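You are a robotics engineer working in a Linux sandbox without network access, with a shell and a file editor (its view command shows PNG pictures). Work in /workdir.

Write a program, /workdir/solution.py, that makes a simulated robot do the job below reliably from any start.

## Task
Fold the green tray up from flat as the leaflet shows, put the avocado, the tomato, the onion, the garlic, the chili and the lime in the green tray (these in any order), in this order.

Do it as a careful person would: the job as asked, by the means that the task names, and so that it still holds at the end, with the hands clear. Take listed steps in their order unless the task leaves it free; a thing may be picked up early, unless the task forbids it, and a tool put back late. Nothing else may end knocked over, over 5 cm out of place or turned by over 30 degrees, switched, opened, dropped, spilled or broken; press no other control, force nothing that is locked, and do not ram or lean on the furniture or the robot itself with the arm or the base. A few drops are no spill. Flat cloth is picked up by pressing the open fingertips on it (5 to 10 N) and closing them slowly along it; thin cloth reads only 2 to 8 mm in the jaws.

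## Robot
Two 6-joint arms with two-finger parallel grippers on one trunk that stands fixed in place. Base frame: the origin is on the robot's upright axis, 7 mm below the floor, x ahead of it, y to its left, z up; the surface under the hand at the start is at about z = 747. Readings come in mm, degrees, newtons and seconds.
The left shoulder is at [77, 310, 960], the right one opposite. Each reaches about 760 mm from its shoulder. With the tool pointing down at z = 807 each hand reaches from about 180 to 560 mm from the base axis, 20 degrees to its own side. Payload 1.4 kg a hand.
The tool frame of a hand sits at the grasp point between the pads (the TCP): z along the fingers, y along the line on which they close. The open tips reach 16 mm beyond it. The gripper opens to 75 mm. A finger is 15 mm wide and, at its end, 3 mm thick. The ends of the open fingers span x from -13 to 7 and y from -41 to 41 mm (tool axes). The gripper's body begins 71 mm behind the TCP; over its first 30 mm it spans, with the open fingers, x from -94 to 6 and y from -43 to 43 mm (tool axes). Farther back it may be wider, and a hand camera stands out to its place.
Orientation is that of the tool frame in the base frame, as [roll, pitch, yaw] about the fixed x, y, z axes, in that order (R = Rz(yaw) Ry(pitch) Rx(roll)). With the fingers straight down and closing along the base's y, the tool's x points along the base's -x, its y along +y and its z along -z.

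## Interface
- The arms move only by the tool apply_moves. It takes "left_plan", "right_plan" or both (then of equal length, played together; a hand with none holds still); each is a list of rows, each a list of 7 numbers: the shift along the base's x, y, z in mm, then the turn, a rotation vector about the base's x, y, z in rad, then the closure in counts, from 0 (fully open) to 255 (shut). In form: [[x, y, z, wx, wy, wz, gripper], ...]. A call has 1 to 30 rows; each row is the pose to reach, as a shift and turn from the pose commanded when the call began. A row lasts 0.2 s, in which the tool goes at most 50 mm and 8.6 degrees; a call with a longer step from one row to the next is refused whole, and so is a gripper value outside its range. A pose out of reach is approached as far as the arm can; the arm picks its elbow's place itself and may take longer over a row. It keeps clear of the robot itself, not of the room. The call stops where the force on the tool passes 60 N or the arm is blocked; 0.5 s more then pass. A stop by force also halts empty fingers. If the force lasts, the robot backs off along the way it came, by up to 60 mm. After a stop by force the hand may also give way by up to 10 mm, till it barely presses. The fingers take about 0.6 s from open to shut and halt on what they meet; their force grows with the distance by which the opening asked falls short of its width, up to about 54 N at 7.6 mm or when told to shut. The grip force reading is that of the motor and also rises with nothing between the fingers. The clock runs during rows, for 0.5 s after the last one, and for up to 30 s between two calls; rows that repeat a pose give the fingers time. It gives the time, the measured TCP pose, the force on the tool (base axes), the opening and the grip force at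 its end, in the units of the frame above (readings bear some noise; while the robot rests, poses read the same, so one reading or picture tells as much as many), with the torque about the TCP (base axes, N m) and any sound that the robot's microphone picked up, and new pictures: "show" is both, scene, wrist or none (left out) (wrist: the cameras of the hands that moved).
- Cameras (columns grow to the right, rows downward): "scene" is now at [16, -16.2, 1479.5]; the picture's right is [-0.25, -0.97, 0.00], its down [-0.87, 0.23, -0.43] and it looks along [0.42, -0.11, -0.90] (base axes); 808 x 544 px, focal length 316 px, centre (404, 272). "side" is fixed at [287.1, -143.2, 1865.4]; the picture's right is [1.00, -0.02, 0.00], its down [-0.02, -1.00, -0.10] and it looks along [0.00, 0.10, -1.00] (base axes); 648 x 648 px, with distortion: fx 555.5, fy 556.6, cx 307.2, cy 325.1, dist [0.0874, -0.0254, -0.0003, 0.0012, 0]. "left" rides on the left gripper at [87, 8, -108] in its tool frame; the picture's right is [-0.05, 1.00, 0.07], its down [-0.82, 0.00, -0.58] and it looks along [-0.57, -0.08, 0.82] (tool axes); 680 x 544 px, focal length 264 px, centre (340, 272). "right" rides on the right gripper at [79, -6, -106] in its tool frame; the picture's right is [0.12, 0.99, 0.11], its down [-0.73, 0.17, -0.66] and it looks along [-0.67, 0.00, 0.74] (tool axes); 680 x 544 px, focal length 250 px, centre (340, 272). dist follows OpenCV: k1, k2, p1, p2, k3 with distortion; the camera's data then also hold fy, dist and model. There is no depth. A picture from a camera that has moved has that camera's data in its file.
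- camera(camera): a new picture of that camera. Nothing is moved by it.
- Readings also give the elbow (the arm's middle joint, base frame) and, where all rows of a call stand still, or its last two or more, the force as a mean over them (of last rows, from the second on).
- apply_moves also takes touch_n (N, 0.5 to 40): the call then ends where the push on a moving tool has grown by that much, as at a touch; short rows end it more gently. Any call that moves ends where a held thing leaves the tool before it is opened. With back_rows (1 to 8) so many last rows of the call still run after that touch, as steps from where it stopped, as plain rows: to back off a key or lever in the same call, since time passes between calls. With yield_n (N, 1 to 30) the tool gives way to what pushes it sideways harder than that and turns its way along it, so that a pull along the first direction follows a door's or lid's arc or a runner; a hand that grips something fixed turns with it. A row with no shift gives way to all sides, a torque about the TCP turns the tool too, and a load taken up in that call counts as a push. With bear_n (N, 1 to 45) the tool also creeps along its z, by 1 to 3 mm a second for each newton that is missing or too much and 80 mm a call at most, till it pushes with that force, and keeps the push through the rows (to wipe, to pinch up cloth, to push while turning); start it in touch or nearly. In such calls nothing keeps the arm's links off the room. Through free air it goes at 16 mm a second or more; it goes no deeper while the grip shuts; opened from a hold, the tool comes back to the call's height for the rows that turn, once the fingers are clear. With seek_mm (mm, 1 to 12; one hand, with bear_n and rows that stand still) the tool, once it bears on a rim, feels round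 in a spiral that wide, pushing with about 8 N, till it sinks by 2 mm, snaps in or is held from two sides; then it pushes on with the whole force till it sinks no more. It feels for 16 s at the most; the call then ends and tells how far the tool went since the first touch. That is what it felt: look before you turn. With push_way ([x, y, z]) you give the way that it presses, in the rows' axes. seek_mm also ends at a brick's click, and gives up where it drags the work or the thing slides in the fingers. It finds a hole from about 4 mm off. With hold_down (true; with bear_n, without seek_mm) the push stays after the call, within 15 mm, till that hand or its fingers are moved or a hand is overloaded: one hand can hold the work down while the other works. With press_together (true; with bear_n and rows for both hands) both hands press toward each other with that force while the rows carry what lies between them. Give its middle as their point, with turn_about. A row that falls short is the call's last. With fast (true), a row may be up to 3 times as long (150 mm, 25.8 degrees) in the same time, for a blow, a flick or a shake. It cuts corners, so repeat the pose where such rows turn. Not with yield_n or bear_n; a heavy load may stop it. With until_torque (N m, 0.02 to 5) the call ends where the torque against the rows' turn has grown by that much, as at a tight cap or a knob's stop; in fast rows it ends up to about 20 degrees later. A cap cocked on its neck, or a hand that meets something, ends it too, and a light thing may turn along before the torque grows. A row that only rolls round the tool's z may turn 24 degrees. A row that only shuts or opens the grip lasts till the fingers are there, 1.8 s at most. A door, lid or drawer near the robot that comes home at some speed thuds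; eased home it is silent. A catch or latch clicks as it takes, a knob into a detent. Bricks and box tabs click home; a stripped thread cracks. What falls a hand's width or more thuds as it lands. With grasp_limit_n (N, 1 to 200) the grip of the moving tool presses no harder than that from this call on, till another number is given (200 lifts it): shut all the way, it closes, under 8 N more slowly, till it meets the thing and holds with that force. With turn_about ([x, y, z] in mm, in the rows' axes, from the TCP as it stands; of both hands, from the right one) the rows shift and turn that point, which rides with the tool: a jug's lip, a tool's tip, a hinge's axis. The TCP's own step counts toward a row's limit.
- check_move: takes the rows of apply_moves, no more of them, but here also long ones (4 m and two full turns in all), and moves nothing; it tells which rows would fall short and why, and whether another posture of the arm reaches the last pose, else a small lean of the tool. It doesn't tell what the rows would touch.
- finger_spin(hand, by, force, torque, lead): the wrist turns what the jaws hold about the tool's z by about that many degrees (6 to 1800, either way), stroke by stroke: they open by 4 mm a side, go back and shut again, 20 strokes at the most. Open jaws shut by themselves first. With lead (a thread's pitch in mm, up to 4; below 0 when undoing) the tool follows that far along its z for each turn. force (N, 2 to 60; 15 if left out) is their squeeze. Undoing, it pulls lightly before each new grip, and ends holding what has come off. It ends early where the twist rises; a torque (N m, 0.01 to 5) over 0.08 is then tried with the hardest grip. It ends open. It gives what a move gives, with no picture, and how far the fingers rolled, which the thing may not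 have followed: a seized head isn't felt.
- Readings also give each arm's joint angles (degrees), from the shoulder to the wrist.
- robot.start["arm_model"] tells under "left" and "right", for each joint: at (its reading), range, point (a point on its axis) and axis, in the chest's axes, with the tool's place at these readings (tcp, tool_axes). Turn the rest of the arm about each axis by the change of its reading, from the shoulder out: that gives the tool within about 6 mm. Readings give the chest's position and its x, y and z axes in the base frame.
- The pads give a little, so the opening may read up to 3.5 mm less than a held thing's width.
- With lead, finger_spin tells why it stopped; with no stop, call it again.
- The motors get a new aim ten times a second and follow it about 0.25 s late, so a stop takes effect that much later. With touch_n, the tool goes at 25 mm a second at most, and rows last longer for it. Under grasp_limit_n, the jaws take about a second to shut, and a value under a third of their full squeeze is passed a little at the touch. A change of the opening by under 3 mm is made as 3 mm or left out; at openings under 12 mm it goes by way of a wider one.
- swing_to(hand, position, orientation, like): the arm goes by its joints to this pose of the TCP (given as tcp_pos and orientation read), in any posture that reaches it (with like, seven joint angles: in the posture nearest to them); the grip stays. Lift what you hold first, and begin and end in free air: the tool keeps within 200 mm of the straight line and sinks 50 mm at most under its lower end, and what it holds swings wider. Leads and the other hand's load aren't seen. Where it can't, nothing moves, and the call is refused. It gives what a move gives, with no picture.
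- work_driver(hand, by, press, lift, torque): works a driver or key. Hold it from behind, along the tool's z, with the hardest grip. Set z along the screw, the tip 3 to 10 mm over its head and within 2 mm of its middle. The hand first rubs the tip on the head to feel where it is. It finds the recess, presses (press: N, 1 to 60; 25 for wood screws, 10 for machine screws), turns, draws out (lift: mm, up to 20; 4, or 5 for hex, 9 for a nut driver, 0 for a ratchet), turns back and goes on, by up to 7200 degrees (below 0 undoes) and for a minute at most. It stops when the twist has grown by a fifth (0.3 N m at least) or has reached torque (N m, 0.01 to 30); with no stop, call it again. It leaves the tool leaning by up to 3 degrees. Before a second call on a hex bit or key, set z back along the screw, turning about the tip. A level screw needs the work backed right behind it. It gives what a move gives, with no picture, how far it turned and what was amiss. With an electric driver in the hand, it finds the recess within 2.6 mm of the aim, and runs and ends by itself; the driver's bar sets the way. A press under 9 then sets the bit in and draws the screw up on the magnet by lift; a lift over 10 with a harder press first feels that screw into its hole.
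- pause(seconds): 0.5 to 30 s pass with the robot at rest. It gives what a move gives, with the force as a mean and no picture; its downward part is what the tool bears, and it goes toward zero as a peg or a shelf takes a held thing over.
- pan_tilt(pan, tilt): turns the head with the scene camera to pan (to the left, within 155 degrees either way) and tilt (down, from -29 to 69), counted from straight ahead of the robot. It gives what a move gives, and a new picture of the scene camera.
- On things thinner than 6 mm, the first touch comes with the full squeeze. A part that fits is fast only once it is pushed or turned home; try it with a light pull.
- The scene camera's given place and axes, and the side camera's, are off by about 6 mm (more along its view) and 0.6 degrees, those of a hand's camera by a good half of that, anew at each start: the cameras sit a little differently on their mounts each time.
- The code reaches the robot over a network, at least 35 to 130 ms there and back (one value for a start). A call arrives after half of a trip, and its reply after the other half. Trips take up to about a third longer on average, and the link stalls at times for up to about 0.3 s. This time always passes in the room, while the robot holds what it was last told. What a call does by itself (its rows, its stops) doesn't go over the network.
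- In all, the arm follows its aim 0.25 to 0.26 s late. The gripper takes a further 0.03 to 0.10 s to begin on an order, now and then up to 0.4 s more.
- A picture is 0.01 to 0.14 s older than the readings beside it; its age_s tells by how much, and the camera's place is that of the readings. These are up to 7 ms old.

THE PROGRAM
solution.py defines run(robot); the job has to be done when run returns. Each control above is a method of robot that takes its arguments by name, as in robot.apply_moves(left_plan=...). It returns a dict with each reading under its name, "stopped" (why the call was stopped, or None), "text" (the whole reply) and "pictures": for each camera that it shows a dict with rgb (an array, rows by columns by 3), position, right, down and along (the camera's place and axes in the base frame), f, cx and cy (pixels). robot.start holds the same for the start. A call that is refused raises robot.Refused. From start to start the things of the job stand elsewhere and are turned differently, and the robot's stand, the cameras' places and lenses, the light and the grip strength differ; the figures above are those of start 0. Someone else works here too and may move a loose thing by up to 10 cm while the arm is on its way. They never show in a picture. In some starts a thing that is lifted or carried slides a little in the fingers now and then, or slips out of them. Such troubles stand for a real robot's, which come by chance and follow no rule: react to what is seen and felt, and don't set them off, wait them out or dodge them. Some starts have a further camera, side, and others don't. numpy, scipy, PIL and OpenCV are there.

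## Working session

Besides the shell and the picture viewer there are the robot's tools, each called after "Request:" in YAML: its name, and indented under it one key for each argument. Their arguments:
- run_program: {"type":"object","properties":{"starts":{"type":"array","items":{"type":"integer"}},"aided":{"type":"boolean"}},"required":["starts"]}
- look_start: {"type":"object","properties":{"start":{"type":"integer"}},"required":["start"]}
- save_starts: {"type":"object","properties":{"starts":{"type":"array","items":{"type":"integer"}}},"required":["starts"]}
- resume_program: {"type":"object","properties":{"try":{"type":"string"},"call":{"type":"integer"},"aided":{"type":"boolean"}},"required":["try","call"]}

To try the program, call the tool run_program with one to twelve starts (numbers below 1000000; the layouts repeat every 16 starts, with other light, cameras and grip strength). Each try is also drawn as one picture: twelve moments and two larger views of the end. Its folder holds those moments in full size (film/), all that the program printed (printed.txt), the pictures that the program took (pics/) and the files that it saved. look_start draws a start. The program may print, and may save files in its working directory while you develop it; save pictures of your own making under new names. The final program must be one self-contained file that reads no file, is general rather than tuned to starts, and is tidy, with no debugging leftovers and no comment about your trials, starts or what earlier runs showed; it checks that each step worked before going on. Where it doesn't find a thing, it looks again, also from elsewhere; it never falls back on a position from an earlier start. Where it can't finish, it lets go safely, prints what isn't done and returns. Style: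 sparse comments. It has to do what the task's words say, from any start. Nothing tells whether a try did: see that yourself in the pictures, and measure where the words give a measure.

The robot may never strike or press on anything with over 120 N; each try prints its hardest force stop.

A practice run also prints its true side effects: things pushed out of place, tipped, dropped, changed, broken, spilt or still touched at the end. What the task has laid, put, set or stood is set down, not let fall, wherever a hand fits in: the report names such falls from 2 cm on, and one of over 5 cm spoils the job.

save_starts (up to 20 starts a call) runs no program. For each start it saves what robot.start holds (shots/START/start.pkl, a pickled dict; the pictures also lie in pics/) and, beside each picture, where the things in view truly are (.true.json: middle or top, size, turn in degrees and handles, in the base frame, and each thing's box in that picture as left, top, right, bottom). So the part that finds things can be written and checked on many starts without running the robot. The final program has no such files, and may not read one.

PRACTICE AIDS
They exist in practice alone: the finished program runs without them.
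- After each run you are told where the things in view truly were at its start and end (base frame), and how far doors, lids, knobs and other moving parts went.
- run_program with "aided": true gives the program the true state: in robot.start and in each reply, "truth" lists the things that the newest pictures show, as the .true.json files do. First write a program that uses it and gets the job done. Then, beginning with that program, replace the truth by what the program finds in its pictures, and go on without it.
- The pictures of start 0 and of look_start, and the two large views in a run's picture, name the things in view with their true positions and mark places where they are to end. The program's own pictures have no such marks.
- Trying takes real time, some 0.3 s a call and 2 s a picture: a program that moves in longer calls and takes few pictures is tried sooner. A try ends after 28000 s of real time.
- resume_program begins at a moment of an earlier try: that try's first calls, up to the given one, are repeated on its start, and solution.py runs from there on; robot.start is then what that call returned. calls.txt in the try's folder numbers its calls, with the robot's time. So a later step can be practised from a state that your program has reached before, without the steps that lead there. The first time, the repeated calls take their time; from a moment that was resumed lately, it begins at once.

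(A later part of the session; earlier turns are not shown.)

Request:
run_program:
  starts: [144,145,146,147,148,149,150,153,156,157,158,159]

```text
start 144: the program ran to its end; ended at 857 s after 487 calls; force stops 0; side effects: none; picture: runs/115_start144/film.png
truly, at the start (base frame, mm): green tray middle [370.0, -15.0, 748.0], turned -85.0 degrees; avocado middle [597.0, 242.0, 775.0], turned 74.0 degrees; green tray inside top [374.0, -14.0, 750.0], turned -85.0 degrees; tomato middle [350.0, -342.0, 767.0], turned -90.0 degrees; onion middle [455.0, -477.0, 772.0], turned -125.0 degrees; garlic middle [223.0, -307.0, 768.0], turned -151.0 degrees; chili middle [387.0, 342.0, 758.0], turned -102.0 degrees; lime middle [492.0, 311.0, 770.0], turned 25.0 degrees; green tray left outer wall middle [357.0, 145.0, 748.0], turned to 0.0 degrees (shut 90.0, open 0.0); green tray left wall top middle [354.0, 175.0, 748.0], turned to 0.0 degrees (shut 90.0, open 0.0); green tray right front ear middle [272.0, -192.0, 748.0], turned to 0.0 degrees (shut 90.0, open 0.0); green tray left front ear middle [244.0, 145.0, 748.0], turned to 0.0 degrees (shut 90.0, open 0.0); green tray left inner wall middle [352.0, 204.0, 748.0], turned to 0.0 degrees (shut 90.0, open 0.0); green tray right outer wall middle [383.0, -174.0, 748.0], turned to 0.0 degrees (shut 90.0, open 0.0); green tray right wall top middle [385.0, -204.0, 748.0], turned to 0.0 degrees (shut 90.0, open 0.0); green tray front wall middle [257.0, -24.0, 748.0], turned to 0.0 degrees (shut 90.0, open 0.0)
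truly, at the end (base frame, mm): green tray middle [387.0, -19.0, 748.0], turned -87.0 degrees; avocado middle [357.0, 42.0, 778.0], turned -24.0 degrees; green tray inside top [391.0, -19.0, 750.0], turned -87.0 degrees; tomato middle [360.0, -105.0, 770.0], turned 32.0 degrees; onion middle [428.0, -105.0, 775.0], turned -7.0 degrees; garlic middle [332.0, -36.0, 771.0], turned -173.0 degrees; chili middle [428.0, 55.0, 761.0], turned 94.0 degrees; lime middle [431.0, -23.0, 773.0], turned 8.0 degrees; green tray right wall top middle [395.0, -149.0, 801.0], turned to 90.6 degrees (shut 90.0, open 0.0); green tray right front ear middle [347.0, -152.0, 774.0], turned to 89.7 degrees (shut 90.0, open 0.0); green tray right outer wall middle [395.0, -152.0, 775.0], turned to 89.5 degrees (shut 90.0, open 0.0); green tray right inner wall middle [395.0, -145.0, 775.0], turned to 88.6 degrees (shut 90.0, open 0.0); green tray left wall top middle [379.0, 111.0, 801.0], turned to 89.5 degrees (shut 90.0, open 0.0); green tray right back ear middle [442.0, -146.0, 774.0], turned to 89.7 degrees (shut 90.0, open 0.0); green tray left front ear middle [332.0, 108.0, 774.0], turned to 89.7 degrees (shut 90.0, open 0.0); green tray left outer wall middle [379.0, 114.0, 775.0], turned to 89.5 degrees (shut 90.0, open 0.0)
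truly, parts that move: green tray left outer wall turns from 90 (shut) to 0 (open) degrees: 0 at the start, 0 to 93.1 on the way, 89.5 at the end; green tray left wall top turns from 90 (shut) to 0 (open) degrees: 0 at the start, 0 to 98.7 on the way, 89.5 at the end; green tray right front ear turns from 90 (shut) to 0 (open) degrees: 0 at the start, -12.4 to 154.3 on the way, 89.7 at the end; green tray left front ear turns from 90 (shut) to 0 (open) degrees: 0 at the start, -0.9 to 152.1 on the way, 89.7 at the end; green tray left inner wall turns from 90 (shut) to 0 (open) degrees: 0 at the start, 0 to 109.2 on the way, 89.7 at the end; green tray right outer wall turns from 90 (shut) to 0 (open) degrees: 0 at the start, 0 to 90.5 on the way, 89.5 at the end; green tray right wall top turns from 90 (shut) to 0 (open) degrees: 0 at the start, 0 to 99.1 on the way, 90.6 at the end; green tray front wall turns from 90 (shut) to 0 (open) degrees: 0 at the start, 0 to 140.6 on the way, 89.4 at the end
The tray is folded and packed.

start 145: the program ran to its end; ended at 903 s after 508 calls; force stops 0; side effects: none; picture: runs/115_start145/film.png
truly, at the start (base frame, mm): green tray middle [446.0, 11.0, 746.0], turned -64.0 degrees; avocado middle [643.0, 235.0, 771.0], turned -98.0 degrees; green tray inside top [450.0, 13.0, 747.0], turned -64.0 degrees; tomato middle [520.0, -429.0, 763.0], turned -92.0 degrees; onion middle [410.0, -456.0, 769.0], turned 20.0 degrees; garlic middle [759.0, -372.0, 766.0], turned -17.0 degrees; chili middle [523.0, 235.0, 755.0], turned -115.0 degrees; lime middle [500.0, 404.0, 765.0], turned -1.0 degrees; green tray left inner wall middle [350.0, 208.0, 746.0], turned to 0.0 degrees (shut 90.0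, open 0.0); green tray left wall top middle [363.0, 182.0, 746.0], turned to 0.0 degrees (shut 90.0, open 0.0); green tray left back ear middle [473.0, 212.0, 746.0], turned to 0.0 degrees (shut 90.0, open 0.0); green tray left outer wall middle [376.0, 155.0, 746.0], turned to 0.0 degrees (shut 90.0, open 0.0); green tray left front ear middle [272.0, 114.0, 746.0], turned to 0.0 degrees (shut 90.0, open 0.0); green tray right front ear middle [420.0, -190.0, 746.0], turned to 0.0 degrees (shut 90.0, open 0.0)
truly, at the end (base frame, mm): green tray middle [372.0, -15.0, 746.0], turned -89.0 degrees; avocado middle [400.0, 46.0, 774.0], turned -82.0 degrees; green tray inside top [376.0, -15.0, 747.0], turned -89.0 degrees; tomato middle [342.0, -95.0, 766.0], turned 35.0 degrees; onion middle [404.0, -83.0, 772.0], turned 46.0 degrees; garlic middle [419.0, -38.0, 769.0], turned 108.0 degrees; chili middle [325.0, 67.0, 758.0], turned 159.0 degrees; lime middle [323.0, 11.0, 768.0], turned -3.0 degrees; green tray right wall top middle [375.0, -146.0, 799.0], turned to 91.7 degrees (shut 90.0, open 0.0); green tray right front ear middle [327.0, -147.0, 771.0], turned to 89.7 degrees (shut 90.0, open 0.0); green tray right outer wall middle [375.0, -149.0, 772.0], turned to 89.5 degrees (shut 90.0, open 0.0); green tray right inner wall middle [375.0, -142.0, 772.0], turned to 87.5 degrees (shut 90.0, open 0.0); green tray right back ear middle [422.0, -144.0, 771.0], turned to 89.7 degrees (shut 90.0, open 0.0); green tray left wall top middle [369.0, 115.0, 799.0], turned to 91.1 degrees (shut 90.0, open 0.0); green tray left front ear middle [321.0, 114.0, 771.0], turned to 89.7 degrees (shut 90.0, open 0.0); green tray left outer wall middle [369.0, 118.0,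 772.0], turned to 89.5 degrees (shut 90.0, open 0.0)
truly, parts that move: green tray left inner wall turns from 90 (shut) to 0 (open) degrees: 0 at the start, 0 to 109.4 on the way, 88.2 at the end; green tray left wall top turns from 90 (shut) to 0 (open) degrees: 0 at the start, 0 to 99.6 on the way, 91.1 at the end; green tray left back ear turns from 90 (shut) to 0 (open) degrees: 0 at the start, -21.6 to 157 on the way, 89.7 at the end; green tray left outer wall turns from 90 (shut) to 0 (open) degrees: 0 at the start, 0 to 93.8 on the way, 89.5 at the end; green tray left front ear turns from 90 (shut) to 0 (open) degrees: 0 at the start, -7.4 to 154.8 on the way, 89.7 at the end; green tray right front ear turns from 90 (shut) to 0 (open) degrees: 0 at the start, -19 to 155.4 on the way, 89.7 at the end; green tray right inner wall turns from 90 (shut) to 0 (open) degrees: 0 at the start, 0 to 109.7 on the way, 87.5 at the end; green tray front wall turns from 90 (shut) to 0 (open) degrees: 0 at the start, -0.1 to 143 on the way, 89.3 at the end
The tray is folded and packed.

start 146: the program ran to its end; ended at 846 s after 488 calls; force stops 0; side effects: none; picture: runs/115_start146/film.png
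truly, at the start (base frame, mm): green tray middle [333.0, 113.0, 732.0], turned -84.0 degrees; avocado middle [451.0, 402.0, 758.0], turned -3.0 degrees; green tray inside top [337.0, 114.0, 733.0], turned -84.0 degrees; tomato middle [592.0, -202.0, 750.0], turned -70.0 degrees; onion middle [442.0, -235.0, 758.0], turned 167.0 degrees; garlic middle [426.0, -323.0, 752.0], turned -28.0 degrees; chili middle [333.0, 551.0, 741.0], turned 34.0 degrees; lime middle [361.0, 417.0, 753.0], turned -49.0 degrees; green tray left inner wall middle [310.0, 331.0, 732.0], turned to 0.0 degrees (shut 90.0, open 0.0); green tray left wall top middle [313.0, 302.0, 732.0], turned to 0.0 degrees (shut 90.0, open 0.0); green tray left outer wall middle [316.0, 273.0, 732.0], turned to 0.0 degrees (shut 90.0, open 0.0); green tray right inner wall middle [357.0, -105.0, 732.0], turned to 0.0 degrees (shut 90.0, open 0.0); green tray left front ear middle [204.0, 270.0, 732.0], turned to 0.0 degrees (shut 90.0, open 0.0); green tray left back ear middle [427.0, 293.0, 732.0], turned to 0.0 degrees (shut 90.0, open 0.0); green tray right wall top middle [353.0, -75.0, 732.0], turned to 0.0 degrees (shut 90.0, open 0.0); green tray right front ear middle [240.0, -67.0, 732.0], turned to 0.0 degrees (shut 90.0, open 0.0)
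truly, at the end (base frame, mm): green tray middle [370.0, 88.0, 732.0], turned -88.0 degrees; avocado middle [337.0, 162.0, 761.0], turned 2.0 degrees; green tray inside top [374.0, 88.0, 733.0], turned -88.0 degrees; tomato middle [329.0, 83.0, 753.0], turned 0.0 degrees; onion middle [330.0, 18.0, 761.0], turned 158.0 degrees; garlic middle [403.0, 3.0, 755.0], turned 67.0 degrees; chili middle [407.0, 161.0, 744.0], turned -87.0 degrees; lime middle [399.0, 98.0, 756.0], turned -128.0 degrees; green tray left wall top middle [366.0, 218.0, 785.0], turned to 89.8 degrees (shut 90.0, open 0.0); green tray left front ear middle [319.0, 216.0, 758.0], turned to 89.7 degrees (shut 90.0, open 0.0); green tray left outer wall middle [366.0, 221.0, 758.0], turned to 89.5 degrees (shut 90.0, open 0.0); green tray left inner wall middle [366.0, 214.0, 759.0], turned to 89.5 degrees (shut 90.0, open 0.0); green tray left back ear middle [414.0, 219.0, 758.0], turned to 89.7 degrees (shut 90.0, open 0.0); green tray front wall middle [283.0, 85.0, 758.0], turned to 89.3 degrees (shut 90.0, open 0.0)
truly, parts that move: green tray left inner wall turns from 90 (shut) to 0 (open) degrees: 0 at the start, 0 to 110.4 on the way, 89.5 at the end; green tray left wall top turns from 90 (shut) to 0 (open) degrees: 0 at the start, 0 to 98.3 on the way, 89.8 at the end; green tray left outer wall turns from 90 (shut) to 0 (open) degrees: 0 at the start, 0 to 92.9 on the way, 89.5 at the end; green tray right inner wall turns from 90 (shut) to 0 (open) degrees: 0 at the start, 0 to 110.7 on the way, 88.2 at the end; green tray left front ear turns from 90 (shut) to 0 (open) degrees: 0 at the start, -17.1 to 153.3 on the way, 89.7 at the end; green tray left back ear turns from 90 (shut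) to 0 (open) degrees: 0 at the start, -20.5 to 157 on the way, 89.7 at the end; green tray right wall top turns from 90 (shut) to 0 (open) degrees: 0 at the start, 0 to 98.7 on the way, 91 at the end; green tray right front ear turns from 90 (shut) to 0 (open) degrees: 0 at the start, -17.1 to 151.3 on the way, 89.7 at the end
The tray is folded and packed.

start 147: the program ran to its end; ended at 858 s after 497 calls; force stops 0; side effects: none; picture: runs/115_start147/film.png
truly, at the start (base frame, mm): green tray middle [382.0, -29.0, 746.0], turned 94.0 degrees; avocado middle [399.0, 370.0, 772.0], turned 105.0 degrees; green tray inside top [378.0, -29.0, 748.0], turned 94.0 degrees; tomato middle [398.0, -356.0, 766.0], turned -92.0 degrees; onion middle [302.0, -308.0, 774.0], turned 109.0 degrees; garlic middle [579.0, -528.0, 766.0], turned 151.0 degrees; chili middle [569.0, 189.0, 754.0], turned -22.0 degrees; lime middle [351.0, 259.0, 766.0], turned 17.0 degrees; green tray left back ear middle [283.0, -206.0, 746.0], turned to 0.0 degrees (shut 90.0, open 0.0); green tray left wall top middle [396.0, -218.0, 746.0], turned to 0.0 degrees (shut 90.0, open 0.0); green tray left inner wall middle [398.0, -247.0, 746.0], turned to 0.0 degrees (shut 90.0, open 0.0); green tray left outer wall middle [394.0, -188.0, 746.0], turned to 0.0 degrees (shut 90.0, open 0.0); green tray left front ear middle [506.0, -189.0, 746.0], turned to 0.0 degrees (shut 90.0, open 0.0); green tray back wall middle [269.0, -37.0, 746.0], turned to 0.0 degrees (shut 90.0, open 0.0); green tray right inner wall middle [365.0, 190.0, 746.0], turned to 0.0 degrees (shut 90.0, open 0.0); green tray front wall middle [495.0, -20.0, 746.0], turned to 0.0 degrees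 (shut 90.0, open 0.0)
truly, at the end (base frame, mm): green tray middle [388.0, -37.0, 746.0], turned 96.0 degrees; avocado middle [409.0, 36.0, 775.0], turned -168.0 degrees; green tray inside top [384.0, -37.0, 748.0], turned 96.0 degrees; tomato middle [369.0, -120.0, 769.0], turned 2.0 degrees; onion middle [435.0, -98.0, 777.0], turned 118.0 degrees; garlic middle [332.0, -46.0, 769.0], turned -176.0 degrees; chili middle [429.0, -21.0, 757.0], turned 15.0 degrees; lime middle [333.0, 32.0, 769.0], turned -20.0 degrees; green tray left wall top middle [402.0, -166.0, 799.0], turned to 88.2 degrees (shut 90.0, open 0.0); green tray left back ear middle [355.0, -171.0, 772.0], turned to 89.7 degrees (shut 90.0, open 0.0); green tray left outer wall middle [402.0, -169.0, 773.0], turned to 89.5 degrees (shut 90.0, open 0.0); green tray left inner wall middle [402.0, -162.0, 773.0], turned to 91.1 degrees (shut 90.0, open 0.0); green tray left front ear middle [449.0, -161.0, 772.0], turned to 89.7 degrees (shut 90.0, open 0.0); green tray right wall top middle [374.0, 93.0, 799.0], turned to 89.6 degrees (shut 90.0, open 0.0); green tray right outer wall middle [374.0, 96.0, 773.0], turned to 89.5 degrees (shut 90.0, open 0.0); green tray right back ear middle [327.0, 88.0, 772.0], turned to 89.7 degrees (shut 90.0, open 0.0)
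truly, parts that move: green tray left back ear turns from 90 (shut) to 0 (open) degrees: 0 at the start, -12.8 to 155.3 on the way, 89.7 at the end; green tray left wall top turns from 90 (shut) to 0 (open) degrees: 0 at the start, 0 to 98.7 on the way, 88.2 at the end; green tray left inner wall turns from 90 (shut) to 0 (open) degrees: 0 at the start, 0 to 110.2 on the way, 91.1 at the end; green tray left outer wall turns from 90 (shut) to 0 (open) degrees: 0 at the start, 0 to 90.5 on the way, 89.5 at the end; green tray left front ear turns from 90 (shut) to 0 (open) degrees: 0 at the start, -21.2 to 158.2 on the way, 89.7 at the end; green tray back wall turns from 90 (shut) to 0 (open) degrees: 0 at the start, 0 to 140.8 on the way, 89.3 at the end; green tray right inner wall turns from 90 (shut) to 0 (open) degrees: 0 at the start, 0 to 109.7 on the way, 89.6 at the end; green tray front wall turns from 90 (shut) to 0 (open) degrees: 0 at the start, 0 to 143.8 on the way, 89.3 at the end
The tray is folded and packed.

start 148: the program ran to its end; ended at 992 s after 544 calls; force stops 0; side effects: none; picture: runs/115_start148/film.png
truly, at the start (base frame, mm): green tray middle [331.0, 140.0, 746.0], turned -53.0 degrees; avocado middle [529.0, 498.0, 771.0], turned 78.0 degrees; green tray inside top [335.0, 142.0, 748.0], turned -53.0 degrees; tomato middle [549.0, -183.0, 764.0], turned -92.0 degrees; onion middle [644.0, -305.0, 772.0], turned 61.0 degrees; garlic middle [343.0, -215.0, 766.0], turned -149.0 degrees; chili middle [297.0, 494.0, 756.0], turned 114.0 degrees; lime middle [399.0, 489.0, 768.0], turned -35.0 degrees; green tray right front ear middle [342.0, -63.0, 746.0], turned to 0.0 degrees (shut 90.0, open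 0.0); green tray left outer wall middle [236.0, 268.0, 746.0], turned to 0.0 degrees (shut 90.0, open 0.0); green tray left back ear middle [321.0, 342.0, 746.0], turned to 0.0 degrees (shut 90.0, open 0.0); green tray left wall top middle [218.0, 292.0, 746.0], turned to 0.0 degrees (shut 90.0, open 0.0); green tray back wall middle [422.0, 207.0, 746.0], turned to 0.0 degrees (shut 90.0, open 0.0); green tray front wall middle [241.0, 72.0, 746.0], turned to 0.0 degrees (shut 90.0, open 0.0); green tray left inner wall middle [201.0, 316.0, 746.0], turned to 0.0 degrees (shut 90.0, open 0.0); green tray right outer wall middle [427.0, 11.0, 746.0], turned to 0.0 degrees (shut 90.0, open 0.0)
truly, at the end (base frame, mm): green tray middle [367.0, 67.0, 746.0], turned -83.0 degrees; avocado middle [334.0, 137.0, 774.0], turned -76.0 degrees; green tray inside top [371.0, 67.0, 748.0], turned -83.0 degrees; tomato middle [328.0, -7.0, 767.0], turned -37.0 degrees; onion middle [406.0, 35.0, 774.0], turned 154.0 degrees; garlic middle [407.0, -16.0, 769.0], turned -69.0 degrees; chili middle [399.0, 134.0, 759.0], turned -78.0 degrees; lime middle [326.0, 67.0, 771.0], turned 26.0 degrees; green tray left wall top middle [350.0, 196.0, 799.0], turned to 90.6 degrees (shut 90.0, open 0.0); green tray left outer wall middle [349.0, 199.0, 773.0], turned to 89.5 degrees (shut 90.0, open 0.0); green tray left front ear middle [303.0, 190.0, 772.0], turned to 89.7 degrees (shut 90.0, open 0.0); green tray left inner wall middle [350.0, 192.0, 773.0], turned to 88.6 degrees (shut 90.0, open 0.0); green tray left back ear middle [397.0, 202.0, 772.0], turned to 89.7 degrees (shut 90.0, open 0.0)
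truly, parts that move: green tray right front ear turns from 90 (shut) to 0 (open) degrees: 0 at the start, -11.5 to 153 on the way, 89.7 at the end; green tray left outer wall turns from 90 (shut) to 0 (open) degrees: 0 at the start, 0 to 93.5 on the way, 89.5 at the end; green tray left back ear turns from 90 (shut) to 0 (open) degrees: 0 at the start, -27 to 157.7 on the way, 89.7 at the end; green tray left wall top turns from 90 (shut) to 0 (open) degrees: 0 at the start, 0 to 99.5 on the way, 90.6 at the end; green tray back wall turns from 90 (shut) to 0 (open) degrees: 0 at the start, 0 to 145.9 on the way, 89.4 at the end; green tray front wall turns from 90 (shut) to 0 (open) degrees: 0 at the start, 0 to 140.2 on the way, 89.4 at the end; green tray left inner wall turns from 90 (shut) to 0 (open) degrees: 0 at the start, 0 to 109.8 on the way, 88.6 at the end; green tray right outer wall turns from 90 (shut) to 0 (open) degrees: 0 at the start, 0 to 90.5 on the way, 89.5 at the end
The tray is folded and packed.

start 149: the program ran to its end; ended at 923 s after 500 calls; force stops 0; side effects: none; picture: runs/115_start149/film.png
truly, at the start (base frame, mm): green tray middle [444.0, 46.0, 738.0], turned 75.0 degrees; avocado middle [274.0, 443.0, 765.0], turned 54.0 degrees; green tray inside top [440.0, 47.0, 740.0], turned 75.0 degrees; tomato middle [691.0, -188.0, 757.0], turned -44.0 degrees; onion middle [778.0, -310.0, 765.0], turned 145.0 degrees; garlic middle [543.0, -276.0, 759.0], turned -124.0 degrees; chili middle [344.0, 343.0, 748.0], turned -121.0 degrees; lime middle [560.0, 506.0, 758.0], turned 15.0 degrees; green tray right back ear middle [379.0, 237.0, 738.0], turned to 0.0 degrees (shut 90.0, open 0.0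); green tray right outer wall middle [484.0, 200.0, 738.0], turned to 0.0 degrees (shut 90.0, open 0.0); green tray right wall top middle [492.0, 229.0, 738.0], turned to 0.0 degrees (shut 90.0, open 0.0); green tray right inner wall middle [499.0, 258.0, 738.0], turned to 0.0 degrees (shut 90.0, open 0.0); green tray back wall middle [334.0, 74.0, 738.0], turned to 0.0 degrees (shut 90.0, open 0.0); green tray right front ear middle [595.0, 181.0, 738.0], turned to 0.0 degrees (shut 90.0, open 0.0); green tray front wall middle [553.0, 17.0, 738.0], turned to 0.0 degrees (shut 90.0, open 0.0); green tray left inner wall middle [389.0, -167.0, 738.0], turned to 0.0 degrees (shut 90.0, open 0.0)
truly, at the end (base frame, mm): green tray middle [382.0, 36.0, 738.0], turned 92.0 degrees; avocado middle [352.0, 96.0, 768.0], turned -27.0 degrees; green tray inside top [378.0, 35.0, 740.0], turned 92.0 degrees; tomato middle [416.0, -33.0, 760.0], turned -54.0 degrees; onion middle [420.0, 26.0, 770.0], turned -108.0 degrees; garlic middle [353.0, -51.0, 762.0], turned -34.0 degrees; chili middle [423.0, 113.0, 751.0], turned 94.0 degrees; lime middle [332.0, 30.0, 761.0], turned -37.0 degrees; green tray right wall top middle [377.0, 166.0, 792.0], turned to 89.9 degrees (shut 90.0, open 0.0); green tray right back ear middle [329.0, 164.0, 764.0], turned to 89.7 degrees (shut 90.0, open 0.0); green tray right outer wall middle [376.0, 169.0, 765.0], turned to 89.5 degrees (shut 90.0, open 0.0); green tray right inner wall middle [377.0, 162.0, 765.0], turned to 89.3 degrees (shut 90.0, open 0.0); green tray right front ear middle [424.0, 168.0, 764.0], turned to 89.7 degrees (shut 90.0, open 0.0); green tray left wall top middle [387.0, -95.0, 792.0], turned to 89.4 degrees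 (shut 90.0, open 0.0); green tray left back ear middle [340.0, -96.0, 764.0], turned to 89.7 degrees (shut 90.0, open 0.0); green tray left outer wall middle [387.0, -98.0, 765.0], turned to 89.5 degrees (shut 90.0, open 0.0)
truly, parts that move: green tray right back ear turns from 90 (shut) to 0 (open) degrees: 0 at the start, -10.2 to 154.2 on the way, 89.7 at the end; green tray right outer wall turns from 90 (shut) to 0 (open) degrees: 0 at the start, 0 to 94.7 on the way, 89.5 at the end; green tray right wall top turns from 90 (shut) to 0 (open) degrees: 0 at the start, 0 to 98.3 on the way, 89.9 at the end; green tray right inner wall turns from 90 (shut) to 0 (open) degrees: 0 at the start, 0 to 109.5 on the way, 89.3 at the end; green tray back wall turns from 90 (shut) to 0 (open) degrees: 0 at the start, 0 to 139.6 on the way, 89.3 at the end; green tray right front ear turns from 90 (shut) to 0 (open) degrees: 0 at the start, -19 to 155.9 on the way, 89.7 at the end; green tray front wall turns from 90 (shut) to 0 (open) degrees: 0 at the start, 0 to 143 on the way, 89.3 at the end; green tray left inner wall turns from 90 (shut) to 0 (open) degrees: 0 at the start, 0 to 109.6 on the way, 89.9 at the end
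The tray is folded and packed.

start 150: the program ran to its end; ended at 850 s after 500 calls; force stops 0; side effects: none; picture: runs/115_start150/film.png
truly, at the start (base frame, mm): green tray middle [393.0, -8.0, 735.0], turned -68.0 degrees; avocado middle [553.0, 333.0, 761.0], turned -124.0 degrees; green tray inside top [397.0, -6.0, 737.0], turned -68.0 degrees; tomato middle [610.0, -233.0, 754.0], turned -93.0 degrees; onion middle [467.0, -336.0, 760.0], turned 80.0 degrees; garlic middle [562.0, -420.0, 755.0], turned -166.0 degrees; chili middle [215.0, 333.0, 744.0], turned -28.0 degrees; lime middle [367.0, 326.0, 756.0], turned 6.0 degrees; green tray left outer wall middle [333.0, 140.0, 735.0], turned to 0.0 degrees (shut 90.0, open 0.0); green tray left wall top middle [322.0, 168.0, 735.0], turned to 0.0 degrees (shut 90.0, open 0.0); green tray left front ear middle [226.0, 107.0, 735.0], turned to 0.0 degrees (shut 90.0, open 0.0); green tray left inner wall middle [311.0, 195.0, 735.0], turned to 0.0 degrees (shut 90.0, open 0.0); green tray left back ear middle [433.0, 191.0, 735.0], turned to 0.0 degrees (shut 90.0, open 0.0); green tray front wall middle [288.0, -50.0, 735.0], turned to 0.0 degrees (shut 90.0, open 0.0); green tray back wall middle [498.0, 35.0, 735.0], turned to 0.0 degrees (shut 90.0, open 0.0); green tray right front ear middle [353.0, -207.0, 735.0], turned to 0.0 degrees (shut 90.0, open 0.0)
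truly, at the end (base frame, mm): green tray middle [377.0, 12.0, 735.0], turned -90.0 degrees; avocado middle [393.0, 82.0, 764.0], turned 178.0 degrees; green tray inside top [381.0, 12.0, 737.0], turned -90.0 degrees; tomato middle [351.0, -13.0, 757.0], turned 29.0 degrees; onion middle [346.0, -75.0, 763.0], turned 174.0 degrees; garlic middle [414.0, -53.0, 758.0], turned 157.0 degrees; chili middle [420.0, 21.0, 747.0], turned 3.0 degrees; lime middle [328.0, 51.0, 759.0], turned -9.0 degrees; green tray left wall top middle [376.0, 142.0, 788.0], turned to 90.4 degrees (shut 90.0, open 0.0); green tray left front ear middle [328.0, 142.0, 761.0], turned to 89.7 degrees (shut 90.0, open 0.0); green tray left outer wall middle [376.0, 145.0, 762.0], turned to 89.5 degrees (shut 90.0, open 0.0); green tray left inner wall middle [376.0, 138.0, 762.0], turned to 88.8 degrees (shut 90.0, open 0.0); green tray right wall top middle [378.0, -118.0, 789.0], turned to 80.2 degrees (shut 90.0, open 0.0); green tray left back ear middle [424.0, 142.0, 761.0], turned to 89.7 degrees (shut 90.0, open 0.0); green tray right front ear middle [330.0, -119.0, 761.0], turned to 89.7 degrees (shut 90.0, open 0.0); green tray right outer wall middle [378.0, -122.0, 762.0], turned to 89.6 degrees (shut 90.0, open 0.0)
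truly, parts that move: green tray left outer wall turns from 90 (shut) to 0 (open) degrees: 0 at the start, 0 to 92.1 on the way, 89.5 at the end; green tray left wall top turns from 90 (shut) to 0 (open) degrees: 0 at the start, 0 to 98.6 on the way, 90.4 at the end; green tray left front ear turns from 90 (shut) to 0 (open) degrees: 0 at the start, -8.9 to 153.4 on the way, 89.7 at the end; green tray left inner wall turns from 90 (shut) to 0 (open) degrees: 0 at the start, 0 to 109.9 on the way, 88.8 at the end; green tray left back ear turns from 90 (shut) to 0 (open) degrees: 0 at the start, -24.3 to 156.6 on the way, 89.7 at the end; green tray front wall turns from 90 (shut) to 0 (open) degrees: 0 at the start, 0 to 139 on the way, 89.4 at the end; green tray back wall turns from 90 (shut) to 0 (open) degrees: 0 at the start, 0 to 145 on the way, 89.4 at the end; green tray right front ear turns from 90 (shut) to 0 (open) degrees: 0 at the start, -1 to 153.8 on the way, 89.7 at the end
The tray is folded and packed.

start 153: the program ran to its end; ended at 921 s after 501 calls; force stops 0; side effects: none; picture: runs/115_start153/film.png
truly, at the start (base frame, mm): green tray middle [453.0, -19.0, 737.0], turned 67.0 degrees; avocado middle [601.0, 372.0, 764.0], turned 5.0 degrees; green tray inside top [449.0, -17.0, 739.0], turned 67.0 degrees; tomato middle [575.0, -273.0, 756.0], turned -47.0 degrees; onion middle [377.0, -303.0, 761.0], turned -3.0 degrees; garlic middle [545.0, -384.0, 757.0], turned -143.0 degrees; chili middle [432.0, 322.0, 746.0], turned 115.0 degrees; lime middle [529.0, 518.0, 758.0], turned -32.0 degrees; green tray left inner wall middle [369.0, -221.0, 737.0], turned to 0.0 degrees (shut 90.0, open 0.0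); green tray left wall top middle [380.0, -194.0, 737.0], turned to 0.0 degrees (shut 90.0, open 0.0); green tray left front ear middle [491.0, -218.0, 737.0], turned to 0.0 degrees (shut 90.0, open 0.0); green tray left outer wall middle [391.0, -166.0, 737.0], turned to 0.0 degrees (shut 90.0, open 0.0); green tray right back ear middle [414.0, 180.0, 737.0], turned to 0.0 degrees (shut 90.0, open 0.0); green tray left back ear middle [285.0, -132.0, 737.0], turned to 0.0 degrees (shut 90.0, open 0.0)
truly, at the end (base frame, mm): green tray middle [383.0, -1.0, 737.0], turned 88.0 degrees; avocado middle [356.0, 79.0, 767.0], turned -63.0 degrees; green tray inside top [379.0, 0.0, 739.0], turned 88.0 degrees; tomato middle [413.0, -6.0, 759.0], turned 58.0 degrees; onion middle [416.0, -69.0, 764.0], turned -15.0 degrees; garlic middle [350.0, -90.0, 760.0], turned -46.0 degrees; chili middle [428.0, 78.0, 749.0], turned 89.0 degrees; lime middle [341.0, 4.0, 761.0], turned -28.0 degrees; green tray left wall top middle [379.0, -131.0, 790.0], turned to 91.4 degrees (shut 90.0, open 0.0); green tray left back ear middle [331.0, -129.0, 763.0], turned to 89.7 degrees (shut 90.0, open 0.0); green tray left outer wall middle [379.0, -134.0, 764.0], turned to 89.5 degrees (shut 90.0, open 0.0); green tray right wall top middle [387.0, 130.0, 790.0], turned to 92.1 degrees (shut 90.0, open 0.0); green tray right back ear middle [339.0, 131.0, 763.0], turned to 89.7 degrees (shut 90.0, open 0.0); green tray left inner wall middle [379.0, -127.0, 764.0], turned to 87.8 degrees (shut 90.0, open 0.0); green tray right outer wall middle [387.0, 133.0, 764.0], turned to 89.5 degrees (shut 90.0, open 0.0); green tray left front ear middle [426.0, -132.0, 763.0], turned to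 89.7 degrees (shut 90.0, open 0.0)
truly, parts that move: green tray left inner wall turns from 90 (shut) to 0 (open) degrees: 0 at the start, 0 to 109.5 on the way, 87.8 at the end; green tray left wall top turns from 90 (shut) to 0 (open) degrees: 0 at the start, 0 to 98.1 on the way, 91.4 at the end; green tray left front ear turns from 90 (shut) to 0 (open) degrees: 0 at the start, -24.5 to 157.9 on the way, 89.7 at the end; green tray left outer wall turns from 90 (shut) to 0 (open) degrees: 0 at the start, 0 to 90.5 on the way, 89.5 at the end; green tray right back ear turns from 90 (shut) to 0 (open) degrees: 0 at the start, -0.7 to 153 on the way, 89.7 at the end; green tray left back ear turns from 90 (shut) to 0 (open) degrees: 0 at the start, -13.3 to 154 on the way, 89.7 at the end; green tray right inner wall turns from 90 (shut) to 0 (open) degrees: 0 at the start, 0 to 110.2 on the way, 87.1 at the end; green tray back wall turns from 90 (shut) to 0 (open) degrees: 0 at the start, -1.7 to 141 on the way, 89.3 at the end
The tray is folded and packed.

start 156: the program ran to its end; ended at 984 s after 517 calls; force stops 0; side effects: none; picture: runs/115_start156/film.png
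truly, at the start (base frame, mm): green tray middle [407.0, -23.0, 739.0], turned -117.0 degrees; avocado middle [616.0, 276.0, 762.0], turned 5.0 degrees; green tray inside top [410.0, -25.0, 740.0], turned -117.0 degrees; tomato middle [511.0, -301.0, 759.0], turned -95.0 degrees; onion middle [229.0, -385.0, 764.0], turned -151.0 degrees; garlic middle [401.0, -374.0, 759.0], turned -16.0 degrees; chili middle [698.0, 406.0, 747.0], turned -62.0 degrees; lime middle [447.0, 395.0, 759.0], turned -55.0 degrees; green tray right outer wall middle [334.0, -166.0, 739.0], turned to 0.0 degrees (shut 90.0, open 0.0); green tray right back ear middle [429.0, -225.0, 739.0], turned to 0.0 degrees (shut 90.0, open 0.0); green tray right wall top middle [320.0, -192.0, 739.0], turned to 0.0 degrees (shut 90.0, open 0.0); green tray right inner wall middle [307.0, -218.0, 739.0], turned to 0.0 degrees (shut 90.0, open 0.0); green tray right front ear middle [230.0, -123.0, 739.0], turned to 0.0 degrees (shut 90.0, open 0.0); green tray back wall middle [507.0, -75.0, 739.0], turned to 0.0 degrees (shut 90.0, open 0.0); green tray front wall middle [306.0, 28.0, 739.0], turned to 0.0 degrees (shut 90.0, open 0.0); leaflet middle [703.0, -54.0, 870.0], turned -98.0 degrees
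truly, at the end (base frame, mm): green tray middle [377.0, -28.0, 739.0], turned -92.0 degrees; avocado middle [352.0, 48.0, 765.0], turned -63.0 degrees; green tray inside top [381.0, -28.0, 740.0], turned -92.0 degrees; tomato middle [342.0, -112.0, 762.0], turned 14.0 degrees; onion middle [347.0, -41.0, 767.0], turned 176.0 degrees; garlic middle [409.0, -98.0, 762.0], turned -5.0 degrees; chili middle [396.0, -8.0, 750.0], turned 0.0 degrees; lime middle [414.0, 52.0, 762.0], turned -139.0 degrees; green tray right wall top middle [373.0, -158.0, 792.0], turned to 89.1 degrees (shut 90.0, open 0.0); green tray right front ear middle [326.0, -157.0, 764.0], turned to 89.7 degrees (shut 90.0, open 0.0); green tray right outer wall middle [373.0, -162.0, 765.0], turned to 89.5 degrees (shut 90.0, open 0.0); green tray right inner wall middle [373.0, -154.0, 766.0], turned to 90.1 degrees (shut 90.0, open 0.0); green tray right back ear middle [421.0, -160.0, 764.0], turned to 89.7 degrees (shut 90.0, open 0.0); green tray left wall top middle [382.0, 102.0, 792.0], turned to 90.6 degrees (shut 90.0, open 0.0); green tray left front ear middle [334.0, 103.0, 764.0], turned to 89.7 degrees (shut 90.0, open 0.0); green tray left outer wall middle [382.0, 105.0, 765.0], turned to 89.5 degrees (shut 90.0, open 0.0)
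truly, parts that move: green tray right outer wall turns from 90 (shut) to 0 (open) degrees: 0 at the start, 0 to 90.5 on the way, 89.5 at the end; green tray right back ear turns from 90 (shut) to 0 (open) degrees: 0 at the start, -17.6 to 155.7 on the way, 89.7 at the end; green tray right wall top turns from 90 (shut) to 0 (open) degrees: 0 at the start, 0 to 99.3 on the way, 89.1 at the end; green tray right inner wall turns from 90 (shut) to 0 (open) degrees: 0 at the start, 0 to 110 on the way, 90.1 at the end; green tray right front ear turns from 90 (shut) to 0 (open) degrees: 0 at the start, -7.9 to 152.7 on the way, 89.7 at the end; green tray back wall turns from 90 (shut) to 0 (open) degrees: 0 at the start, 0 to 142.5 on the way, 89.4 at the end; green tray front wall turns from 90 (shut) to 0 (open) degrees: 0 at the start, 0 to 138.5 on the way, 89.4 at the end; green tray left front ear turns from 90 (shut) to 0 (open) degrees: 0 at the start, -1.1 to 152.7 on the way, 89.7 at the end
The tray is folded and packed.

start 157: the program ran to its end; ended at 903 s after 513 calls; force stops 0; side effects: none; picture: runs/115_start157/film.png
truly, at the start (base frame, mm): green tray middle [356.0, -64.0, 733.0], turned -75.0 degrees; avocado middle [565.0, 387.0, 757.0], turned -79.0 degrees; green tray inside top [360.0, -63.0, 735.0], turned -75.0 degrees; tomato middle [612.0, -229.0, 752.0], turned -96.0 degrees; onion middle [676.0, -391.0, 757.0], turned -106.0 degrees; garlic middle [535.0, -364.0, 753.0], turned -22.0 degrees; chili middle [292.0, 532.0, 741.0], turned 180.0 degrees; lime middle [435.0, 381.0, 755.0], turned -15.0 degrees; green tray right front ear middle [292.0, -257.0, 733.0], turned to 0.0 degrees (shut 90.0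, open 0.0); green tray right inner wall middle [413.0, -276.0, 733.0], turned to 0.0 degrees (shut 90.0, open 0.0); green tray right wall top middle [405.0, -248.0, 733.0], turned to 0.0 degrees (shut 90.0, open 0.0); green tray right outer wall middle [397.0, -219.0, 733.0], turned to 0.0 degrees (shut 90.0, open 0.0); green tray left inner wall middle [299.0, 148.0, 733.0], turned to 0.0 degrees (shut 90.0, open 0.0); green tray left wall top middle [307.0, 119.0, 733.0], turned to 0.0 degrees (shut 90.0, open 0.0)
truly, at the end (base frame, mm): green tray middle [373.0, -77.0, 733.0], turned -82.0 degrees; avocado middle [389.0, -10.0, 759.0], turned -172.0 degrees; green tray inside top [377.0, -77.0, 735.0], turned -82.0 degrees; tomato middle [413.0, -160.0, 755.0], turned 21.0 degrees; onion middle [416.0, -108.0, 762.0], turned 29.0 degrees; garlic middle [337.0, -153.0, 756.0], turned -66.0 degrees; chili middle [318.0, -4.0, 744.0], turned 92.0 degrees; lime middle [332.0, -71.0, 758.0], turned 21.0 degrees; green tray right front ear middle [343.0, -212.0, 759.0], turned to 89.7 degrees (shut 90.0, open 0.0); green tray right wall top middle [390.0, -206.0, 786.0], turned to 92.0 degrees (shut 90.0, open 0.0); green tray right outer wall middle [391.0, -210.0, 760.0], turned to 89.5 degrees (shut 90.0, open 0.0); green tray right inner wall middle [390.0, -202.0, 760.0], turned to 87.2 degrees (shut 90.0, open 0.0); green tray right back ear middle [437.0, -200.0, 759.0], turned to 89.7 degrees (shut 90.0, open 0.0); green tray front wall middle [287.0, -89.0, 760.0], turned to 89.4 degrees (shut 90.0, open 0.0)
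truly, parts that move: green tray right front ear turns from 90 (shut) to 0 (open) degrees: 0 at the start, -19 to 155.3 on the way, 89.7 at the end; green tray right inner wall turns from 90 (shut) to 0 (open) degrees: 0 at the start, 0 to 109 on the way, 87.2 at the end; green tray right wall top turns from 90 (shut) to 0 (open) degrees: 0 at the start, 0 to 98.6 on the way, 92 at the end; green tray right outer wall turns from 90 (shut) to 0 (open) degrees: 0 at the start, 0 to 90.4 on the way, 89.5 at the end; green tray left inner wall turns from 90 (shut) to 0 (open) degrees: 0 at the start, 0 to 109.8 on the way, 88.8 at the end; green tray left wall top turns from 90 (shut) to 0 (open) degrees: 0 at the start, 0 to 98.3 on the way, 90.4 at the end; green tray right back ear turns from 90 (shut) to 0 (open) degrees: 0 at the start, -27 to 157.7 on the way, 89.7 at the end; green tray left back ear turns from 90 (shut) to 0 (open) degrees: 0 at the start, -11.8 to 156.9 on the way, 89.7 at the end
The tray is folded and packed.

start 158: the program ran to its end; ended at 863 s after 491 calls; force stops 0; side effects: none; picture: runs/115_start158/film.png
truly, at the start (base frame, mm): green tray middle [386.0, 158.0, 740.0], turned -77.0 degrees; avocado middle [454.0, 430.0, 767.0], turned -67.0 degrees; green tray inside top [390.0, 159.0, 742.0], turned -77.0 degrees; tomato middle [542.0, -159.0, 759.0], turned -47.0 degrees; onion middle [663.0, -125.0, 767.0], turned -133.0 degrees; garlic middle [289.0, -248.0, 760.0], turned -166.0 degrees; chili middle [280.0, 477.0, 749.0], turned 175.0 degrees; lime middle [375.0, 521.0, 761.0], turned 5.0 degrees; green tray left outer wall middle [349.0, 314.0, 740.0], turned to 0.0 degrees (shut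 90.0, open 0.0); green tray left front ear middle [238.0, 297.0, 740.0], turned to 0.0 degrees (shut 90.0, open 0.0); green tray left wall top middle [342.0, 343.0, 740.0], turned to 0.0 degrees (shut 90.0, open 0.0); green tray front wall middle [276.0, 132.0, 740.0], turned to 0.0 degrees (shut 90.0, open 0.0); green tray left inner wall middle [335.0, 371.0, 740.0], turned to 0.0 degrees (shut 90.0, open 0.0); green tray left back ear middle [456.0, 349.0, 740.0], turned to 0.0 degrees (shut 90.0, open 0.0); green tray back wall middle [496.0, 184.0, 740.0], turned to 0.0 degrees (shut 90.0, open 0.0); green tray right outer wall middle [423.0, 3.0, 740.0], turned to 0.0 degrees (shut 90.0, open 0.0)
truly, at the end (base frame, mm): green tray middle [378.0, 91.0, 740.0], turned -87.0 degrees; avocado middle [402.0, 157.0, 770.0], turned -173.0 degrees; green tray inside top [382.0, 91.0, 742.0], turned -87.0 degrees; tomato middle [351.0, 3.0, 762.0], turned 10.0 degrees; onion middle [407.0, 72.0, 770.0], turned -57.0 degrees; garlic middle [419.0, 23.0, 763.0], turned -174.0 degrees; chili middle [329.0, 172.0, 752.0], turned 86.0 degrees; lime middle [338.0, 102.0, 764.0], turned 23.0 degrees; green tray left wall top middle [371.0, 221.0, 793.0], turned to 89.3 degrees (shut 90.0, open 0.0); green tray left front ear middle [323.0, 218.0, 766.0], turned to 89.7 degrees (shut 90.0, open 0.0); green tray left outer wall middle [371.0, 224.0, 767.0], turned to 89.5 degrees (shut 90.0, open 0.0); green tray left inner wall middle [371.0, 217.0, 767.0], turned to 89.9 degrees (shut 90.0, open 0.0); green tray left back ear middle [418.0, 223.0, 766.0], turned to 89.7 degrees (shut 90.0, open 0.0); green tray front wall middle [291.0, 86.0, 767.0], turned to 89.4 degrees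 (shut 90.0, open 0.0)
truly, parts that move: green tray left outer wall turns from 90 (shut) to 0 (open) degrees: 0 at the start, 0 to 92.1 on the way, 89.5 at the end; green tray left front ear turns from 90 (shut) to 0 (open) degrees: 0 at the start, -11.5 to 154.8 on the way, 89.7 at the end; green tray left wall top turns from 90 (shut) to 0 (open) degrees: 0 at the start, 0 to 98.8 on the way, 89.3 at the end; green tray front wall turns from 90 (shut) to 0 (open) degrees: 0 at the start, 0 to 140.2 on the way, 89.4 at the end; green tray left inner wall turns from 90 (shut) to 0 (open) degrees: 0 at the start, 0 to 110.4 on the way, 89.9 at the end; green tray left back ear turns from 90 (shut) to 0 (open) degrees: 0 at the start, -23.9 to 155.8 on the way, 89.7 at the end; green tray back wall turns from 90 (shut) to 0 (open) degrees: 0 at the start, 0 to 144.8 on the way, 89.4 at the end; green tray right outer wall turns from 90 (shut) to 0 (open) degrees: 0 at the start, 0 to 90.5 on the way, 89.5 at the end
The tray is folded and packed.

start 159: the program ran to its end; ended at 811 s after 472 calls; force stops 0; side effects: none; picture: runs/115_start159/film.png
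truly, at the start (base frame, mm): green tray middle [415.0, 62.0, 745.0], turned -89.0 degrees; avocado middle [569.0, 374.0, 771.0], turned -21.0 degrees; green tray inside top [419.0, 62.0, 747.0], turned -89.0 degrees; tomato middle [578.0, -247.0, 766.0], turned -123.0 degrees; onion middle [697.0, -250.0, 773.0], turned 178.0 degrees; garlic middle [437.0, -262.0, 765.0], turned 50.0 degrees; chili middle [428.0, 408.0, 754.0], turned 21.0 degrees; lime middle [435.0, 533.0, 767.0], turned 8.0 degrees; green tray left front ear middle [301.0, 230.0, 745.0], turned to 0.0 degrees (shut 90.0, open 0.0); green tray left wall top middle [413.0, 252.0, 745.0], turned to 0.0 degrees (shut 90.0, open 0.0); green tray left outer wall middle [413.0, 222.0, 745.0], turned to 0.0 degrees (shut 90.0, open 0.0); green tray left inner wall middle [412.0, 282.0, 745.0], turned to 0.0 degrees (shut 90.0, open 0.0); green tray front wall middle [302.0, 61.0, 745.0], turned to 0.0 degrees (shut 90.0, open 0.0); green tray left back ear middle [525.0, 233.0, 745.0], turned to 0.0 degrees (shut 90.0, open 0.0); green tray right inner wall middle [418.0, -157.0, 745.0], turned to 0.0 degrees (shut 90.0, open 0.0); green tray right front ear middle [306.0, -108.0, 745.0], turned to 0.0 degrees (shut 90.0, open 0.0)
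truly, at the end (base frame, mm): green tray middle [374.0, 74.0, 745.0], turned -86.0 degrees; avocado middle [393.0, 150.0, 774.0], turned -118.0 degrees; green tray inside top [378.0, 74.0, 747.0], turned -86.0 degrees; tomato middle [349.0, -16.0, 769.0], turned -55.0 degrees; onion middle [395.0, 63.0, 775.0], turned 148.0 degrees; garlic middle [422.0, 11.0, 768.0], turned 47.0 degrees; chili middle [325.0, 144.0, 757.0], turned -82.0 degrees; lime middle [329.0, 75.0, 770.0], turned -9.0 degrees; green tray left wall top middle [365.0, 204.0, 798.0], turned to 88.9 degrees (shut 90.0, open 0.0); green tray left front ear middle [318.0, 201.0, 771.0], turned to 89.7 degrees (shut 90.0, open 0.0); green tray left outer wall middle [365.0, 207.0, 772.0], turned to 89.5 degrees (shut 90.0, open 0.0); green tray left inner wall middle [366.0, 200.0, 772.0], turned to 90.3 degrees (shut 90.0, open 0.0); green tray left back ear middle [413.0, 207.0, 771.0], turned to 89.7 degrees (shut 90.0, open 0.0); green tray front wall middle [287.0, 68.0, 772.0], turned to 89.3 degrees (shut 90.0, open 0.0)
truly, parts that move: green tray left front ear turns from 90 (shut) to 0 (open) degrees: 0 at the start, -17.2 to 154.1 on the way, 89.7 at the end; green tray left wall top turns from 90 (shut) to 0 (open) degrees: 0 at the start, 0 to 98.2 on the way, 88.9 at the end; green tray left outer wall turns from 90 (shut) to 0 (open) degrees: 0 at the start, 0 to 93.7 on the way, 89.5 at the end; green tray left inner wall turns from 90 (shut) to 0 (open) degrees: 0 at the start, 0 to 110.2 on the way, 90.3 at the end; green tray front wall turns from 90 (shut) to 0 (open) degrees: 0 at the start, -0.1 to 142.3 on the way, 89.3 at the end; green tray left back ear turns from 90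 (shut) to 0 (open) degrees: 0 at the start, -23.2 to 156.6 on the way, 89.7 at the end; green tray right inner wall turns from 90 (shut) to 0 (open) degrees: 0 at the start, 0 to 109.8 on the way, 89.9 at the end; green tray right front ear turns from 90 (shut) to 0 (open) degrees: 0 at the start, -17.2 to 152.9 on the way, 89.7 at the end
The tray is folded and packed.
```

```bash
cd /workdir && ls runs/115_start150 runs/115_start150/film; sed -n 1,3p runs/115_start150/calls.txt; grep -c . runs/115_start150/calls.txt; for r in runs/115_*; do echo -n "$r: "; cat $r/printed.txt | tr '\n' ' '; echo; done; grep -n "pan_tilt" runs/115_start150/calls.txt | tr '\n' ';'
```

```text
runs/115_start150:
calls.txt
film
film.png
pics
printed.txt
solution.py

runs/115_start150/film:
00_0s.png
01_43s.png
02_98s.png
03_166s.png
04_228s.png
05_360s.png
06_559s.png
07_614s.png
08_657s.png
09_740s.png
10_839s.png
11_850s.png
1 2.6 s apply_moves
2 3.6 s apply_moves
3 4.7 s pan_tilt
500
runs/115_start144: The tray is folded and packed. 
runs/115_start145: The tray is folded and packed. 
runs/115_start146: The tray is folded and packed. 
runs/115_start147: The tray is folded and packed. 
runs/115_start148: The tray is folded and packed. 
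runs/115_start149: The tray is folded and packed. 
runs/115_start150: The tray is folded and packed. 
runs/115_start153: The tray is folded and packed. 
runs/115_start156: The tray is folded and packed. 
runs/115_start157: The tray is folded and packed. 
runs/115_start158: The tray is folded and packed. 
runs/115_start159: The tray is folded and packed. 
3:3 4.7 s pan_tilt;37:37 44.1 s pan_tilt;61:61 84.8 s pan_tilt;97:97 166.1 s pan_tilt;121:121 204.1 s pan_tilt;331:331 564.6 s pan_tilt;360:360 614.4 s pan_tilt;386:386 656.7 s pan_tilt;412:412 702.4 s pan_tilt;441:441 748.9 s pan_tilt;469:469 796.1 s pan_tilt;497:497 843.9 s pan_tilt;
```

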